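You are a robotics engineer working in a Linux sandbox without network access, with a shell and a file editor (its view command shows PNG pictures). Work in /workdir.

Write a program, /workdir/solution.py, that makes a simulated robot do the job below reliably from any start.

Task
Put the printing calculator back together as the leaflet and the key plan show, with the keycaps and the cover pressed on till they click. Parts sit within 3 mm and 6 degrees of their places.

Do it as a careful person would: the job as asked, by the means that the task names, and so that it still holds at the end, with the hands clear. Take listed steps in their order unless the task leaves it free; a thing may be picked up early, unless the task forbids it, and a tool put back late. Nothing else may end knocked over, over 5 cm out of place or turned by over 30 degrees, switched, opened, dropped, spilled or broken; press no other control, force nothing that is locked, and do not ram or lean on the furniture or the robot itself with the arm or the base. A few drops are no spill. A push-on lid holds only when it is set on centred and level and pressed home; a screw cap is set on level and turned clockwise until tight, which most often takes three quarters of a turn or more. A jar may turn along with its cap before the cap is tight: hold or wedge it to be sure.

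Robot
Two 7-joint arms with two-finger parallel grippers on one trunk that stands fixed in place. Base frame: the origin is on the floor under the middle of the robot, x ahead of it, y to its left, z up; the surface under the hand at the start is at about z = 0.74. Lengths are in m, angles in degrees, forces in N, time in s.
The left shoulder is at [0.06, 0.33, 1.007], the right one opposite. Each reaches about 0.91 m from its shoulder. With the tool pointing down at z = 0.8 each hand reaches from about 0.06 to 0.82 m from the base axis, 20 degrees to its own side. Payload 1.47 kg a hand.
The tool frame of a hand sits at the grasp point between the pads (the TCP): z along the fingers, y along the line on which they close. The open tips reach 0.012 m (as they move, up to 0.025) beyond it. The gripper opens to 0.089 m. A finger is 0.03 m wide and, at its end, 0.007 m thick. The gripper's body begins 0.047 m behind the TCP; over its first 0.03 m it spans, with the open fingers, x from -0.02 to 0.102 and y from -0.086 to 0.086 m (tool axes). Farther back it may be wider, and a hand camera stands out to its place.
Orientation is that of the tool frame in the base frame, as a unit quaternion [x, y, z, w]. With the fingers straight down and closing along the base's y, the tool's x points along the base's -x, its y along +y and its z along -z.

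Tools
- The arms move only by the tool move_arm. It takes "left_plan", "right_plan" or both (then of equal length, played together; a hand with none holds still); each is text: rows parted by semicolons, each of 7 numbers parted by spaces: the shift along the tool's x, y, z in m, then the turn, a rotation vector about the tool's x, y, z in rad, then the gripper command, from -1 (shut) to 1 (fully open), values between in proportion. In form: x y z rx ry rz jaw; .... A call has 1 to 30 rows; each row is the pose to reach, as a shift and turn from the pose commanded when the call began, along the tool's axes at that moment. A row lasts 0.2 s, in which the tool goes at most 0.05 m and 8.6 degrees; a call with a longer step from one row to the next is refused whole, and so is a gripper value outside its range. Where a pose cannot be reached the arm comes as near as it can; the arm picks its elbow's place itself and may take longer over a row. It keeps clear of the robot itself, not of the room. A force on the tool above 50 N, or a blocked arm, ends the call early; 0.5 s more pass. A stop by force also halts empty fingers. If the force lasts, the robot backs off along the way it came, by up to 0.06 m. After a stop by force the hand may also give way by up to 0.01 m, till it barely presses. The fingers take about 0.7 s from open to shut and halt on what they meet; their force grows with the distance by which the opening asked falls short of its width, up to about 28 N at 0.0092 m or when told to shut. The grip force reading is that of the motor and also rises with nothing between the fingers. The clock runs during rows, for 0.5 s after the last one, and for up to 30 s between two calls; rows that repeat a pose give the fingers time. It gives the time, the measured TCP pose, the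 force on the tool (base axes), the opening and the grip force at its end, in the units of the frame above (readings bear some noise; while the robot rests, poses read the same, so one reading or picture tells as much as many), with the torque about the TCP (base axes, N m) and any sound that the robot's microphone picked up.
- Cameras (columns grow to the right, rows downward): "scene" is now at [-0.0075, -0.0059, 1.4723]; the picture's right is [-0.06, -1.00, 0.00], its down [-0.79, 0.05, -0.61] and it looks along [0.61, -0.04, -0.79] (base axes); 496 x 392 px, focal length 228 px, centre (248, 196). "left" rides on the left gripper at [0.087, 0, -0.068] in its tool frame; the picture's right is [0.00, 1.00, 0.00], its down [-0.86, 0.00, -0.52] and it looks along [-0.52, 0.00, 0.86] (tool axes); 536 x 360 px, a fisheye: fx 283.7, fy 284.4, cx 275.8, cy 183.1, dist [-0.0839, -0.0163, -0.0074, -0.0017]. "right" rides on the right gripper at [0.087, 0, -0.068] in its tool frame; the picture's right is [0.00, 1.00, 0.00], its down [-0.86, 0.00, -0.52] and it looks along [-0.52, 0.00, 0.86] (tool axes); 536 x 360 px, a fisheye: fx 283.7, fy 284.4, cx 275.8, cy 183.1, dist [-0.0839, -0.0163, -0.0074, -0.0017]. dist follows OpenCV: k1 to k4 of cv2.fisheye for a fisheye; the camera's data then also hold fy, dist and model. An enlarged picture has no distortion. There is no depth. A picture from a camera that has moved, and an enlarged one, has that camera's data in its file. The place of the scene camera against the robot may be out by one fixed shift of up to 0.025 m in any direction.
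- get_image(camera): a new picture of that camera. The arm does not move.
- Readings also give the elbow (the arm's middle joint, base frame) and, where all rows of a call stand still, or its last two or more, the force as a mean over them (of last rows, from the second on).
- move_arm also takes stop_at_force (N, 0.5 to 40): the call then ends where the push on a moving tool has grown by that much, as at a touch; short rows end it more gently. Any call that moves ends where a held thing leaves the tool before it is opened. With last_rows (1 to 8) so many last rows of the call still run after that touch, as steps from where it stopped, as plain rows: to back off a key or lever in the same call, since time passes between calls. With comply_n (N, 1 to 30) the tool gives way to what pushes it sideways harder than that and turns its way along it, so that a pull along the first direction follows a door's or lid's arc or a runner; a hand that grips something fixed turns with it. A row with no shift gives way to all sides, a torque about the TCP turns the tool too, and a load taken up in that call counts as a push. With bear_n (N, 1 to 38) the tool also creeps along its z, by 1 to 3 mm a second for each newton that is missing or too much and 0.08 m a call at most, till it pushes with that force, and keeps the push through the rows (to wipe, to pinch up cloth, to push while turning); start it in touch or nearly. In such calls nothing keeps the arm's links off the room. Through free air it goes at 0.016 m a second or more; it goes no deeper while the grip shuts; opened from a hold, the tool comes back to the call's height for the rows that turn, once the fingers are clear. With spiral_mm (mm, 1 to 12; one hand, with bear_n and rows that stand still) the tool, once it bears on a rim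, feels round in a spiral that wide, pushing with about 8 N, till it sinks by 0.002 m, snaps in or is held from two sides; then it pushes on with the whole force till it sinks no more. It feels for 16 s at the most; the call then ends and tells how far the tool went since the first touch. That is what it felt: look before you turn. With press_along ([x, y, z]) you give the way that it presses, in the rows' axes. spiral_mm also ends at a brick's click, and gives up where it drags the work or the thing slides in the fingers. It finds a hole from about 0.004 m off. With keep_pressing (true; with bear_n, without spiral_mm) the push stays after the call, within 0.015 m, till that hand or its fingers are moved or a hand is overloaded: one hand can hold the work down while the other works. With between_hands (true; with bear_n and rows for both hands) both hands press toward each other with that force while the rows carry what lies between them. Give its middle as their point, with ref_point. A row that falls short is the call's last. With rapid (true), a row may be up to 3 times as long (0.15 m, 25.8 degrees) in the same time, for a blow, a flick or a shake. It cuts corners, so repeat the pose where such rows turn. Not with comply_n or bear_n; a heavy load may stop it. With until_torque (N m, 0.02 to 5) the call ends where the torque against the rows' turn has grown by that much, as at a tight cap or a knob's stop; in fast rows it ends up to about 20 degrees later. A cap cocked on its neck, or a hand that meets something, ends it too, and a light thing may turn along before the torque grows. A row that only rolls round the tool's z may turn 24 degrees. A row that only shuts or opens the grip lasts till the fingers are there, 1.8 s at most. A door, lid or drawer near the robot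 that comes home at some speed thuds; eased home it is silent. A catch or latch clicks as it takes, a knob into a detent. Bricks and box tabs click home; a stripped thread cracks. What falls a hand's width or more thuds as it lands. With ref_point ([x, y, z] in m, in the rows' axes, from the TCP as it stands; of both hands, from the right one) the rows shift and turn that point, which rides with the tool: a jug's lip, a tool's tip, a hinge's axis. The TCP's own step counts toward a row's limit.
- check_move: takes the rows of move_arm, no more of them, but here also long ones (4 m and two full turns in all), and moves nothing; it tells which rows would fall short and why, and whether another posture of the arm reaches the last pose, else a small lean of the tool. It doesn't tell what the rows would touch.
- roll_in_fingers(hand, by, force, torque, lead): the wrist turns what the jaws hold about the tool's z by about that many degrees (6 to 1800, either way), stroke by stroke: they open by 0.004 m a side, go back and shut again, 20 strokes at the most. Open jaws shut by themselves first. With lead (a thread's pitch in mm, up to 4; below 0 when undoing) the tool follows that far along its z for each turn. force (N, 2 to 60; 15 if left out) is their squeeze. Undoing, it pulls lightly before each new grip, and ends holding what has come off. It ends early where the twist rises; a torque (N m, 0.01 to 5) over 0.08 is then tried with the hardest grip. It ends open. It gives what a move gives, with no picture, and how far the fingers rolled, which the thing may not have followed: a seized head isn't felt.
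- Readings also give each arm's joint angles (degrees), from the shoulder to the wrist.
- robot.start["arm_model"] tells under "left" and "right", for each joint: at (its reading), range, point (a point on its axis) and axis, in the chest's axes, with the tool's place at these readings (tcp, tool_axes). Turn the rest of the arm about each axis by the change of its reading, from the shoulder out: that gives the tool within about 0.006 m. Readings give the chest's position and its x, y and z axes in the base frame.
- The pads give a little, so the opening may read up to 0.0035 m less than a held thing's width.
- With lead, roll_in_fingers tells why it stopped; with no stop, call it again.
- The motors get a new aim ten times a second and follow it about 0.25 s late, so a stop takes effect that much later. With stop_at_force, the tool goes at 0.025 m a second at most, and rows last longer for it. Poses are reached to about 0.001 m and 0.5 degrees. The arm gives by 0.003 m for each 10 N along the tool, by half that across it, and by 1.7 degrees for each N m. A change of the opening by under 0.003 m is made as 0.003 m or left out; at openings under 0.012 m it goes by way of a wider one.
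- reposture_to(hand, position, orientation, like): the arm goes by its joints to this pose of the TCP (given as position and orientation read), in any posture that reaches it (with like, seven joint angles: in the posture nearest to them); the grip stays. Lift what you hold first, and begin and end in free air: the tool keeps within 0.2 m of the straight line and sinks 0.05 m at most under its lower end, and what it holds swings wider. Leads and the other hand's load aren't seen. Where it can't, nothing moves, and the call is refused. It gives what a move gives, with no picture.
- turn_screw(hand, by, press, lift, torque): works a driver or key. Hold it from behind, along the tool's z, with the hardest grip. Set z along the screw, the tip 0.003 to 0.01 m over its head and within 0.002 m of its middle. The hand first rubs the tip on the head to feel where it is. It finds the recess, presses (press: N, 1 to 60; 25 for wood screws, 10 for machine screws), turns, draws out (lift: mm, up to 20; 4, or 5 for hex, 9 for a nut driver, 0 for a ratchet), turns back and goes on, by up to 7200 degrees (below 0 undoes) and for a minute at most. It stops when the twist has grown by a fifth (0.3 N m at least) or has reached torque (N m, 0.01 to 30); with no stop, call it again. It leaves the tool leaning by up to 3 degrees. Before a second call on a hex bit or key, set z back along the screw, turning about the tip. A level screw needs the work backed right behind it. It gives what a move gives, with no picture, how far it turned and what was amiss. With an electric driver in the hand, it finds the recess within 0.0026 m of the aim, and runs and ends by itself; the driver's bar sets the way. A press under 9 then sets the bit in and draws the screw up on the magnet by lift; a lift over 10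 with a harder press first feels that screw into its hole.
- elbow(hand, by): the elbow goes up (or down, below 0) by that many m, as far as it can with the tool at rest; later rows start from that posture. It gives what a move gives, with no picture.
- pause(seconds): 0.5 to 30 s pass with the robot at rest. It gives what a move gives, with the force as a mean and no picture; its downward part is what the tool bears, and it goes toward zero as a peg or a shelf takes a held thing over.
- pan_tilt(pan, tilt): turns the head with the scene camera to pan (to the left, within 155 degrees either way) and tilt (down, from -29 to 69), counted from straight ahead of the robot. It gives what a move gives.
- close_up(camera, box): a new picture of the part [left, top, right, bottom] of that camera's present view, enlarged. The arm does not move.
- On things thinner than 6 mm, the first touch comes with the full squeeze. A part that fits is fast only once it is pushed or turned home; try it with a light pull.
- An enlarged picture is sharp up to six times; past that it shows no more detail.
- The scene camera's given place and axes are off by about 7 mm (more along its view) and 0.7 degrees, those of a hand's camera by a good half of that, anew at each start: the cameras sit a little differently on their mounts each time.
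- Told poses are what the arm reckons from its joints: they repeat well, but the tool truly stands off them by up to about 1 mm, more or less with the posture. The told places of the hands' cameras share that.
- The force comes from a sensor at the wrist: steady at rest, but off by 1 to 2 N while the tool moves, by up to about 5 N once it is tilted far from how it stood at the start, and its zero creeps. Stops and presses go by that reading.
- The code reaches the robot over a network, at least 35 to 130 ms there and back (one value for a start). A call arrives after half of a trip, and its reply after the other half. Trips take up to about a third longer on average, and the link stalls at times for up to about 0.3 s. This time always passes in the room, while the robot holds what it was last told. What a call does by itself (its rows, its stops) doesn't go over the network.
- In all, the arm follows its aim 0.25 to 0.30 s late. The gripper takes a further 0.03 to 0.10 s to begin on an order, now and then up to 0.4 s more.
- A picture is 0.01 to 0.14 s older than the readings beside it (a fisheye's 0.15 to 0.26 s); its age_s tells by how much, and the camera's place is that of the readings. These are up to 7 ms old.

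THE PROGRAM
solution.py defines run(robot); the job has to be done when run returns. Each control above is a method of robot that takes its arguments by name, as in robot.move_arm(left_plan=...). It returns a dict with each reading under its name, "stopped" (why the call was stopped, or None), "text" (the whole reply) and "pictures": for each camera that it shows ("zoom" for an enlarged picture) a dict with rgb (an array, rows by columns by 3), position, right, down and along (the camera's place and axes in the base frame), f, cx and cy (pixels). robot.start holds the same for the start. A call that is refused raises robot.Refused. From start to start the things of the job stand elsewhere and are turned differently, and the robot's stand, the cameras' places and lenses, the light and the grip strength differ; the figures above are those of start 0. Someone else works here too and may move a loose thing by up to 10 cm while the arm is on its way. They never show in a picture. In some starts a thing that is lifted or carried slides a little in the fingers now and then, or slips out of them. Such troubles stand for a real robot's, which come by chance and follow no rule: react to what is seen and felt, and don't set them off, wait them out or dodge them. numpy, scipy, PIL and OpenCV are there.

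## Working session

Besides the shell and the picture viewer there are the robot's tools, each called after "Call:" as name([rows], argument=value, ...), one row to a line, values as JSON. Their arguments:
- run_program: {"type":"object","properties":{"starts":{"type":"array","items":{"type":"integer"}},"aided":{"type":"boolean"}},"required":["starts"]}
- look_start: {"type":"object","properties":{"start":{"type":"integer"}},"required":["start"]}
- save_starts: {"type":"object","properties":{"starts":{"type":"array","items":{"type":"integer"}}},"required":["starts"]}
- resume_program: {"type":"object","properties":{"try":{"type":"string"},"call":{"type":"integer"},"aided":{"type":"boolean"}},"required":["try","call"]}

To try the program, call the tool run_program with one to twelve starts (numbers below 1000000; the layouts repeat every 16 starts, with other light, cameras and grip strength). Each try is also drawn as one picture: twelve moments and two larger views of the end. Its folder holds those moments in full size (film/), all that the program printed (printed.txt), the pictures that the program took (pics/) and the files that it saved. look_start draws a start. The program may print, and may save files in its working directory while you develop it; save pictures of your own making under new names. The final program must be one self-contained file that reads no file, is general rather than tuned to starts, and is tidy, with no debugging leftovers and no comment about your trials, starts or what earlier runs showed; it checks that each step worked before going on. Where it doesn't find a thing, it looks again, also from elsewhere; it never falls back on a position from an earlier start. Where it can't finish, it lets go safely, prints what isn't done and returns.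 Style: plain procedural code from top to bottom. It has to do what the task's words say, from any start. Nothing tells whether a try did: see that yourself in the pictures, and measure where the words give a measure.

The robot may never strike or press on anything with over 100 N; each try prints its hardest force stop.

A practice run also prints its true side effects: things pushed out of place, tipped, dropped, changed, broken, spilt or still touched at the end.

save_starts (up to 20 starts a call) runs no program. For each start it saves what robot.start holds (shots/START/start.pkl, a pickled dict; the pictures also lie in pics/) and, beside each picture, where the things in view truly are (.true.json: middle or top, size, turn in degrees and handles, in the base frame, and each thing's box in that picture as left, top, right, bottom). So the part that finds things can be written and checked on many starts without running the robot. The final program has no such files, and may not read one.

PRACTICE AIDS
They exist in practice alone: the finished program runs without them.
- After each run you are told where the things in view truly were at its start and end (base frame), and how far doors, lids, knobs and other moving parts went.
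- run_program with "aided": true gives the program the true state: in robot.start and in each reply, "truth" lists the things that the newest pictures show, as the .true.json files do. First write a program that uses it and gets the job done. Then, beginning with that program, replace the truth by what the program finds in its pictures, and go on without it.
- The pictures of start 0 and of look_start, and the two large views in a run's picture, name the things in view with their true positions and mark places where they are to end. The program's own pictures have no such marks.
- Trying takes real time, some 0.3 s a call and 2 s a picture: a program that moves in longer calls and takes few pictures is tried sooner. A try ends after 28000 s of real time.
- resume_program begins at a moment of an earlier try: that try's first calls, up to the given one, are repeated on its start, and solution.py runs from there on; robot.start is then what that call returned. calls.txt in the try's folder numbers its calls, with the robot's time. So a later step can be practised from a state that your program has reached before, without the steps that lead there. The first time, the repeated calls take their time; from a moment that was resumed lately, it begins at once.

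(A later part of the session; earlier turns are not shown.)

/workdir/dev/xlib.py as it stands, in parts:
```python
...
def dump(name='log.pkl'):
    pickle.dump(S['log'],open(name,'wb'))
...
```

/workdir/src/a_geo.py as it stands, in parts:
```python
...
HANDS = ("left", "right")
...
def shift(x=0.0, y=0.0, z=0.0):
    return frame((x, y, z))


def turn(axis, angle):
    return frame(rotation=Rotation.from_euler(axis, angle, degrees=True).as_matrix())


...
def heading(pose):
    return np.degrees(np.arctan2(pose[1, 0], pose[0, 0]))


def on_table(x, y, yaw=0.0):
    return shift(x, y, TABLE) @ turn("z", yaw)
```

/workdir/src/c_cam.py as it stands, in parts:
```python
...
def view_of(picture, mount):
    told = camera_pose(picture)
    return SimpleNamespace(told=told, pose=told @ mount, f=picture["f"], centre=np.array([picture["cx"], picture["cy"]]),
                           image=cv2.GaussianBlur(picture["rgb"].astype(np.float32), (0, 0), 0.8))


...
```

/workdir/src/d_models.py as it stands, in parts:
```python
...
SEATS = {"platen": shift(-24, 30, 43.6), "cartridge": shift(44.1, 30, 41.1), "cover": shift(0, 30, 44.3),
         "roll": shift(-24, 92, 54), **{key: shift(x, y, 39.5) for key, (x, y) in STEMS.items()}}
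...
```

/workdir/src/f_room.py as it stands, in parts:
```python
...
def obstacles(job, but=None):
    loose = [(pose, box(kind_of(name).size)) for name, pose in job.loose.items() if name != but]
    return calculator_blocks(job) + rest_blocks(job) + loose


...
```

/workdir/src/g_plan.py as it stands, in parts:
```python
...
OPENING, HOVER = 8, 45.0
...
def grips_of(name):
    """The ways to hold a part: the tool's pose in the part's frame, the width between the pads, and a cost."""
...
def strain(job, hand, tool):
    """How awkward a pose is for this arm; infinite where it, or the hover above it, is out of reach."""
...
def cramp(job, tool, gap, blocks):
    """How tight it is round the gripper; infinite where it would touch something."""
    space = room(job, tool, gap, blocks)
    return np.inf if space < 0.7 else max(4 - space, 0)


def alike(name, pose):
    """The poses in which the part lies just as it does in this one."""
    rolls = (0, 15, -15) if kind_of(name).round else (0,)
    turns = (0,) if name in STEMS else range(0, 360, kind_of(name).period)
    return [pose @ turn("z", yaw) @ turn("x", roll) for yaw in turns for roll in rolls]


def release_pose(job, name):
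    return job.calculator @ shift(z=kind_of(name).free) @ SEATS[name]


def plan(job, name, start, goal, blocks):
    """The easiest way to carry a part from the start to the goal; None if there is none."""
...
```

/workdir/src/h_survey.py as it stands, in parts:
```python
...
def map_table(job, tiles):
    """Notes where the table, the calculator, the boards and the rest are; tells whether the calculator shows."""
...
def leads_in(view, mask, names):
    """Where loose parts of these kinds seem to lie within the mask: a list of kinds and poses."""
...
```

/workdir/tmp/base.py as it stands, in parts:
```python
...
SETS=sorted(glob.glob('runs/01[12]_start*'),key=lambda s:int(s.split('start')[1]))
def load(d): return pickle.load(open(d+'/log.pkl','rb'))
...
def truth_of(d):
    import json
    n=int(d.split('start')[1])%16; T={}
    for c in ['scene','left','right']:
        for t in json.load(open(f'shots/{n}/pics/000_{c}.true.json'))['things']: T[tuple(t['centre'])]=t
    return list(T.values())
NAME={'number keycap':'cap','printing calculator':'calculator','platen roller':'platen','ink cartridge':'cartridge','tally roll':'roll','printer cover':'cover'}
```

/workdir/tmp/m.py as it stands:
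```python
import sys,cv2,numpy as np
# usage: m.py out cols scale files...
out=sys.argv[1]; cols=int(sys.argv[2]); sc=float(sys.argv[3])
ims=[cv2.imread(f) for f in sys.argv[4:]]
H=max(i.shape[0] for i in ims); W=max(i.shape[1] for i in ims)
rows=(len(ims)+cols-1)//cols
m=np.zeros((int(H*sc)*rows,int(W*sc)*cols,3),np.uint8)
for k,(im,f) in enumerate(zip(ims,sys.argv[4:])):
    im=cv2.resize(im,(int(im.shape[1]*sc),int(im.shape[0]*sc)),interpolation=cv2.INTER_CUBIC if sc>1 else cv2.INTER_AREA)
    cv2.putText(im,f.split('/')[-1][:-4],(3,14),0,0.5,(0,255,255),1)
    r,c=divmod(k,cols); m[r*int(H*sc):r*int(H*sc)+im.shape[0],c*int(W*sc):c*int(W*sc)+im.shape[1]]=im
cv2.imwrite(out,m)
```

```bash
cd /workdir && cat > tmp/mkjobs.py <<'E'
exec(open('/workdir/tmp/base.py').read())
import json
def P(*a): pass
JOBS={}
j0=pickle.load(open('runs/013_start14/job.pkl','rb'))
ORDER='5 00 1 8 3 7 . 4 9 2 0 6'.split()
for d in SETS:
    n=int(d.split('start')[1])
    L=load(d); tiles=[view_of(x,np.eye(4)) for t,x in L if t=='tile']
    job=SimpleNamespace(fitted=[],loose={},calculator=np.eye(4),rest=None,map=None,shoulder=j0.shoulder,seat=j0.seat)
    map_table(job,tiles); top=job.map
    leads=leads_in(top,top.islands,('cover',))
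    T=truth_of(d); caps=[t for t in T if t['name']=='number keycap']
    off=None
    for t in T:
        k=NAME.get(t['name'])
        if k=='calculator':
            true=on_table(t['centre'][0]*1000,t['centre'][1]*1000,t['yaw']); off=(true-job.calculator)[:3,3]*(1,1,0); job.calculator=true
        elif k and k!='cap': job.loose[k]=shift(*np.array(t['centre'])*1000)@turn('z',t['yaw'])
    for key,t in zip(ORDER,caps): job.loose[key]=shift(t['centre'][0]*1000,t['centre'][1]*1000,747.5)@turn('z',t['yaw'])
    if 'cover' not in job.loose: job.loose['cover']=shift(*off)@leads[0][1]
    if job.rest is not None: job.rest=shift(*off)@job.rest
    job.map=SimpleNamespace(pose=shift(*off)@top.pose,f=top.f,centre=top.centre,to_boards=top.to_boards,to_edge=top.to_edge)
    print(n,len(job.loose),off.round(),job.calculator[:2,3],heading(job.calculator).round(),flush=True)
    JOBS[n]=job
pickle.dump(JOBS,open('tmp/jobs.pkl','wb'))
E
timeout 500 python tmp/mkjobs.py
cat > tmp/p1.py <<'E'
exec(open('/workdir/tmp/base.py').read())
JOBS=pickle.load(open('tmp/jobs.pkl','rb'))
for n,job in JOBS.items():
    out=[];t0=time.time()
    for name in SEATS:
        if name not in job.loose: out.append(name+':?'); continue
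        way=plan(job,name,job.loose[name],release_pose(job,name),obstacles(job,but=name))
        if way is None: out.append(name[:4]+':NONE')
        else:
            t=way.goal@way.grip.pose
            out.append('%s:%s%.0f/%.0f'%(name[:4],way.hand[0],way.cost,np.degrees(np.arccos(min(1,-t[2,2])))))
        del job.loose[name]; job.fitted.append(name)
    print(n,'%.0fs'%(time.time()-t0),' '.join(out),flush=True)
E
timeout 500 python tmp/p1.py
```

```text
0 16 [ 0. 20.  0.] [545.   0.] -90.0
2 16 [-24.  -2.  -0.] [602. -12.] -90.0
3 16 [-20.   1.  -0.] [647.  63.] -95.0
4 16 [ 10. -25.  -0.] [697. -73.] -89.0
5 16 [ 0. 20.  0.] [ 585. -103.] -92.0
6 16 [-11. -15.   0.] [807. -27.] 179.0
8 16 [  5. -22.   0.] [556. -75.] -92.0
10 16 [-11. -13.  -0.] [ 530. -151.] 89.0
12 16 [16. 22. -0.] [593. -74.] -91.0
13 16 [-10. -23.  -0.] [455. -59.] 70.0
14 16 [-13.  -7.   0.] [581. -58.] -94.0
15 16 [ -1. -16.   0.] [540.  64.] -176.0
0 1s plat:r1/0 cart:r1/0 cove:r2/0 roll:r0/0 7:l13/20 8:l5/0 9:l5/0 4:l1/0 5:l4/0 6:l4/0 1:l2/0 2:l4/0 3:l4/0 0:l1/0 00:l4/0 .:l5/0
2 1s plat:r1/0 cart:l5/20 cove:r5/10 roll:r2/5 7:l1/0 8:l5/0 9:l10/20 4:l2/0 5:l4/0 6:l4/0 1:l2/0 2:l5/0 3:l4/0 0:l2/0 00:l4/0 .:l9/20
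3 1s plat:r3/15 cart:l2/0 cove:r4/10 roll:l2/5 7:NONE 8:l4/0 9:l4/0 4:l2/0 5:l4/0 6:l4/0 1:l2/0 2:l5/0 3:l4/0 0:l1/0 00:l9/20 .:l4/0
4 1s plat:r11/30 cart:r1/0 cove:r5/0 roll:r3/20 7:r1/0 8:l8/20 9:l8/20 4:l9/40 5:l5/0 6:l7/10 1:l2/0 2:l4/0 3:l5/0 0:l1/0 00:NONE .:r4/0
5 1s plat:r1/0 cart:r1/0 cove:r2/0 roll:r0/0 7:l1/0 8:l4/0 9:r4/0 4:l1/0 5:r4/0 6:l5/0 1:r1/0 2:l5/0 3:l4/0 0:l1/0 00:l4/0 .:l5/0
6 1s plat:r6/25 cart:NONE cove:r6/20 roll:NONE 7:NONE 8:NONE 9:NONE 4:NONE 5:l12/40 6:l10/30 1:NONE 2:l11/40 3:l10/30 0:l12/40 00:l11/30 .:l10/30
8 1s plat:r0/0 cart:r1/0 cove:r1/0 roll:r0/0 7:l2/0 8:l4/0 9:l4/0 4:l2/0 5:l5/0 6:r4/0 1:l1/0 2:r4/0 3:l5/0 0:l2/0 00:l4/0 .:l4/0
10 1s plat:r1/0 cart:r1/0 cove:r1/0 roll:r0/0 7:r2/0 8:r4/0 9:r4/0 4:r2/0 5:r5/0 6:l7/10 1:r2/0 2:r10/10 3:r4/0 0:r3/0 00:r5/0 .:r8/20
12 2s plat:r10/40 cart:r1/0 cove:r2/0 roll:r1/0 7:l1/0 8:l4/0 9:l5/0 4:l2/0 5:l4/0 6:l4/0 1:l2/0 2:l5/0 3:l5/0 0:l1/0 00:l4/0 .:l4/0
13 1s plat:r1/0 cart:r1/0 cove:r2/0 roll:r1/0 7:r2/0 8:l5/0 9:l5/0 4:r3/0 5:l5/0 6:l5/0 1:r1/0 2:r5/0 3:l5/0 0:l2/0 00:l5/0 .:l5/0
14 2s plat:r4/10 cart:r1/0 cove:r1/0 roll:r0/0 7:l1/0 8:l4/0 9:l4/0 4:l1/0 5:l4/0 6:l4/0 1:r2/0 2:l4/0 3:r4/0 0:l2/0 00:l4/0 .:l4/0
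15 1s plat:r1/0 cart:r1/0 cove:r2/0 roll:r0/0 7:l2/0 8:l5/0 9:l4/0 4:l2/0 5:l5/0 6:l5/0 1:l1/0 2:l4/0 3:l4/0 0:l3/0 00:l4/0 .:l4/0
```

```bash
cd /workdir && cat > tmp/p2.py <<'E'
exec(open('/workdir/tmp/base.py').read())
JOBS=pickle.load(open('tmp/jobs.pkl','rb'))
for n,job in JOBS.items():
    for name,pose in job.loose.items():
        blocks=obstacles(job,but=name); c=[]
        for hand,grip in product(HANDS,grips_of(name)):
            for p in alike(name,pose):
                s=strain(job,hand,p@grip.pose)
                if s<np.inf: c.append((s+grip.cost,hand,p@grip.pose,grip))
        c.sort(key=lambda x:x[0]); ok=[]
        for s,hand,tool,grip in c:
            k=cramp(job,tool,grip.width+OPENING,blocks)
            if k<np.inf: ok.append((round(s+k,1),hand,round(np.degrees(np.arccos(min(1,-tool[2,2])))),round(tool[2,0],2)))
            if len(ok)>5: break
        if not ok or min(ok)[0]>4: print(n,name,pose[:2,3].round(),round(heading(pose)),'in calc',(inv(job.calculator)@pose)[:2,3].round(),len(c),sorted(ok)[:3],flush=True)
E
timeout 500 python tmp/p2.py
```

```text
4 platen [ 843. -266.] -59 in calc [196. 143.] 120 [(np.float64(7.6), 'right', 33, np.float64(0.48)), (np.float64(7.6), 'right', 33, np.float64(0.48)), (np.float64(8.4), 'right', 33, np.float64(0.48))]
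4 4 [866. 111.] -114 in calc [-181.  172.] 4 [(np.float64(4.3), 'left', 40, np.float64(0.64)), (np.float64(5.0), 'left', 50, np.float64(0.77)), (np.float64(5.1), 'left', 40, np.float64(0.64))]
12 platen [772. -51.] -92 in calc [-26. 179.] 272 [(np.float64(5.8), 'right', 40, np.float64(0.64)), (np.float64(5.8), 'right', 40, np.float64(0.64)), (np.float64(8.3), 'right', 42, np.float64(0.62))]
```

```bash
cd /workdir && grep -A6 "===== 1 " runs/013_start14/out.txt | cut -c1-220; grep -A3 "===== 00 " runs/013_start14/out.txt | cut -c1-220; awk '$0 ~ /(59[0-9]|60[0-3])\.[0-9]/' runs/013_start14/calls.txt | cut -c1-200 | head; head -5 runs/013_start14/calls.txt | cut -c1-200; head -24 runs/013_start7/out.txt | tail -8 | cut -c1-200;  grep -A12 "===== platen" runs/013_start7/out.txt | cut -c1-200
```

```text
===== 1 578.2
   plan right cost 1.7 [  0.     0.    26.08 127.28 127.28  -0.  ] (513.7537346380795, 81.84641338268408) (487.3206337545667, -41.09479686402172)
   located 1 score 1.05 share 1.00 likeness 0.99 [477.36  85.55 748.11   0.01   0.01  36.99] off [-0.81 -0.3   0.37] False
   down short 3.4 r t 600.1 err [-0.96  0.75  3.42] 0.35 F [0.2, 0.5, -0.3] gap 0.0257   
PICK FAILED
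===== 2 603.0
   plan left cost 1.3 [  0.     0.    26.08 127.28 127.28  -0.  ] (497.4657946908441, -74.83842543179973) (496.2716777694405, 33.75291431531807)
===== 00 741.7
   plan left cost 4.0 [  0.     0.    26.08 127.28 127.28  -0.  ] (546.9983578943758, -14.86739175542951) (476.75103909644764, 35.515950248539994)
   located 00 score 1.03 share 0.71 likeness 0.81 [ 682.8   343.69  747.63    0.      0.   -103.54] off [ 0.13  0.91 -0.28] False
PICK FAILED
354 590.1 s move_arm
355 594.9 s move_arm
356 596.4 s move_arm
357 596.5 s close_up
358 598.1 s move_arm
359 600.1 s move_arm
360 601.2 s move_arm
361 603.0 s move_arm
1 4.8 s move_arm
2 7.7 s move_arm
3 12.5 s move_arm
4 15.4 s move_arm
5 16.6 s pan_tilt
survey: kept [] leads [('cover', array([ 592., -368.])), ('roll', array([ 695., -298.])), ('cartridge', array([ 590., -203.])), ('platen', array([ 696., -144.])), ('cap', array([572., 181.])), ('cap',
   located cover score 0.86 share 1.00 likeness 1.00 [ 590.92 -369.7   755.59   -0.04    0.03  -85.24] off [-1.08 -1.7   1.29] False
   located roll score 1.04 share 1.00 likeness 1.00 [ 710.87 -303.58  764.46    0.01   -0.    167.02] off [15.87 -6.08  0.46] False
   located cartridge score 1.01 share 1.00 likeness 1.00 [ 590.27 -202.44  751.03   -0.01   -0.01   81.18] off [-0.23  0.56 -0.07] False
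   located platen score 1.02 share 0.73 likeness 1.00 [ 694.25 -144.11  747.94    0.     -0.     58.17] off [-1.75 -0.11 -0.06] False
   located 3 score 1.03 share 1.00 likeness 0.99 [ 703.67  -21.51  747.9    -0.01    0.   -104.45] off [ 0.67 -0.01  0.4 ] False
   located 9 score 1.04 share 0.98 likeness 0.99 [355.64 -62.81 747.58  -0.02   0.01 130.  ] off [2.14 0.69 0.08] False
   located 5 score 1.02 share 1.00 likeness 0.99 [462.43  64.52 747.65   0.     0.    61.86] off [ 2.43 -0.98  0.15] False
===== platen 166.8
   plan right cost 0.9 [ -0.     0.    22.54   0.   180.     0.  ] (584.8924423959843, 41.838925451125455) (493.59250670651, 55.026003857228254)
   located platen score 0.97 share 0.75 likeness 1.00 [ 693.95 -145.81  748.08    0.     -0.     58.1 ] off [-0.3  -1.71  0.14] False
   down short 0.6 r t 175.7 err [-0.24  0.71  0.59] 0.41 F [0.1, 0.2, 0.3] gap 0.0236   
   shut r t 176.9 err [-0.14  0.81  0.69] 0.13 F [-0.1, 0.1, 0.2] gap 0.0   
PICK FAILED
===== cartridge 180.2
   plan right cost 0.8 [   0.   -0.   25. -180.    0.    0.] (469.50527772812234, 67.66393715247237) (457.6683750665157, 61.05530410298014)
   located cartridge score 0.74 share 0.50 likeness 1.00 [ 583.51 -206.27  751.24    0.07   -0.09 -177.59] off [-6.75 -3.83  0.21] False
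   down short -0.2 r t 189.4 err [-0.29  0.34 -0.24] 0.29 F [0.1, 0.0, 0.4] gap 0.038   
   shut r t 190.9 err [-0.29  0.34 -0.04] 0.29 F [0.0, 0.1, 0.7] gap 0.0264   
   held cartridge share 0.52 change [ 0.12  1.08 -0.06  0.09  4.45  0.69]
   calc share 0.76 change [-0.51  0.89 -0.7   0.12 -0.09  0.02]
```

```bash
cd /workdir && ls runs/013_start14/*held_8* runs/013_start14/*held_9* runs/013_start14/*locate_00* runs/013_start14/*held_3* runs/013_start14/*held_cart*; python tmp/m.py tmp/a.png 3 0.75 $(ls runs/013_start14/*held_8* runs/013_start14/*held_3* | head -4) $(ls runs/013_start14/*locate_00* | tail -1) $(ls runs/013_start14/*held_cart* | head -1); python -c "
import cv2;print(cv2.imread('/workdir/tmp/a.png').shape)"
```

```text
runs/013_start14/f016_locate_00.jpg
runs/013_start14/f026_held_cartridge.jpg
runs/013_start14/f028_held_cartridge.jpg
runs/013_start14/f054_held_8.jpg
runs/013_start14/f056_held_8.jpg
runs/013_start14/f061_held_9.jpg
runs/013_start14/f063_held_9.jpg
runs/013_start14/f097_held_3.jpg
runs/013_start14/f099_held_3.jpg
runs/013_start14/f110_locate_00.jpg
(804, 1206, 3)
```

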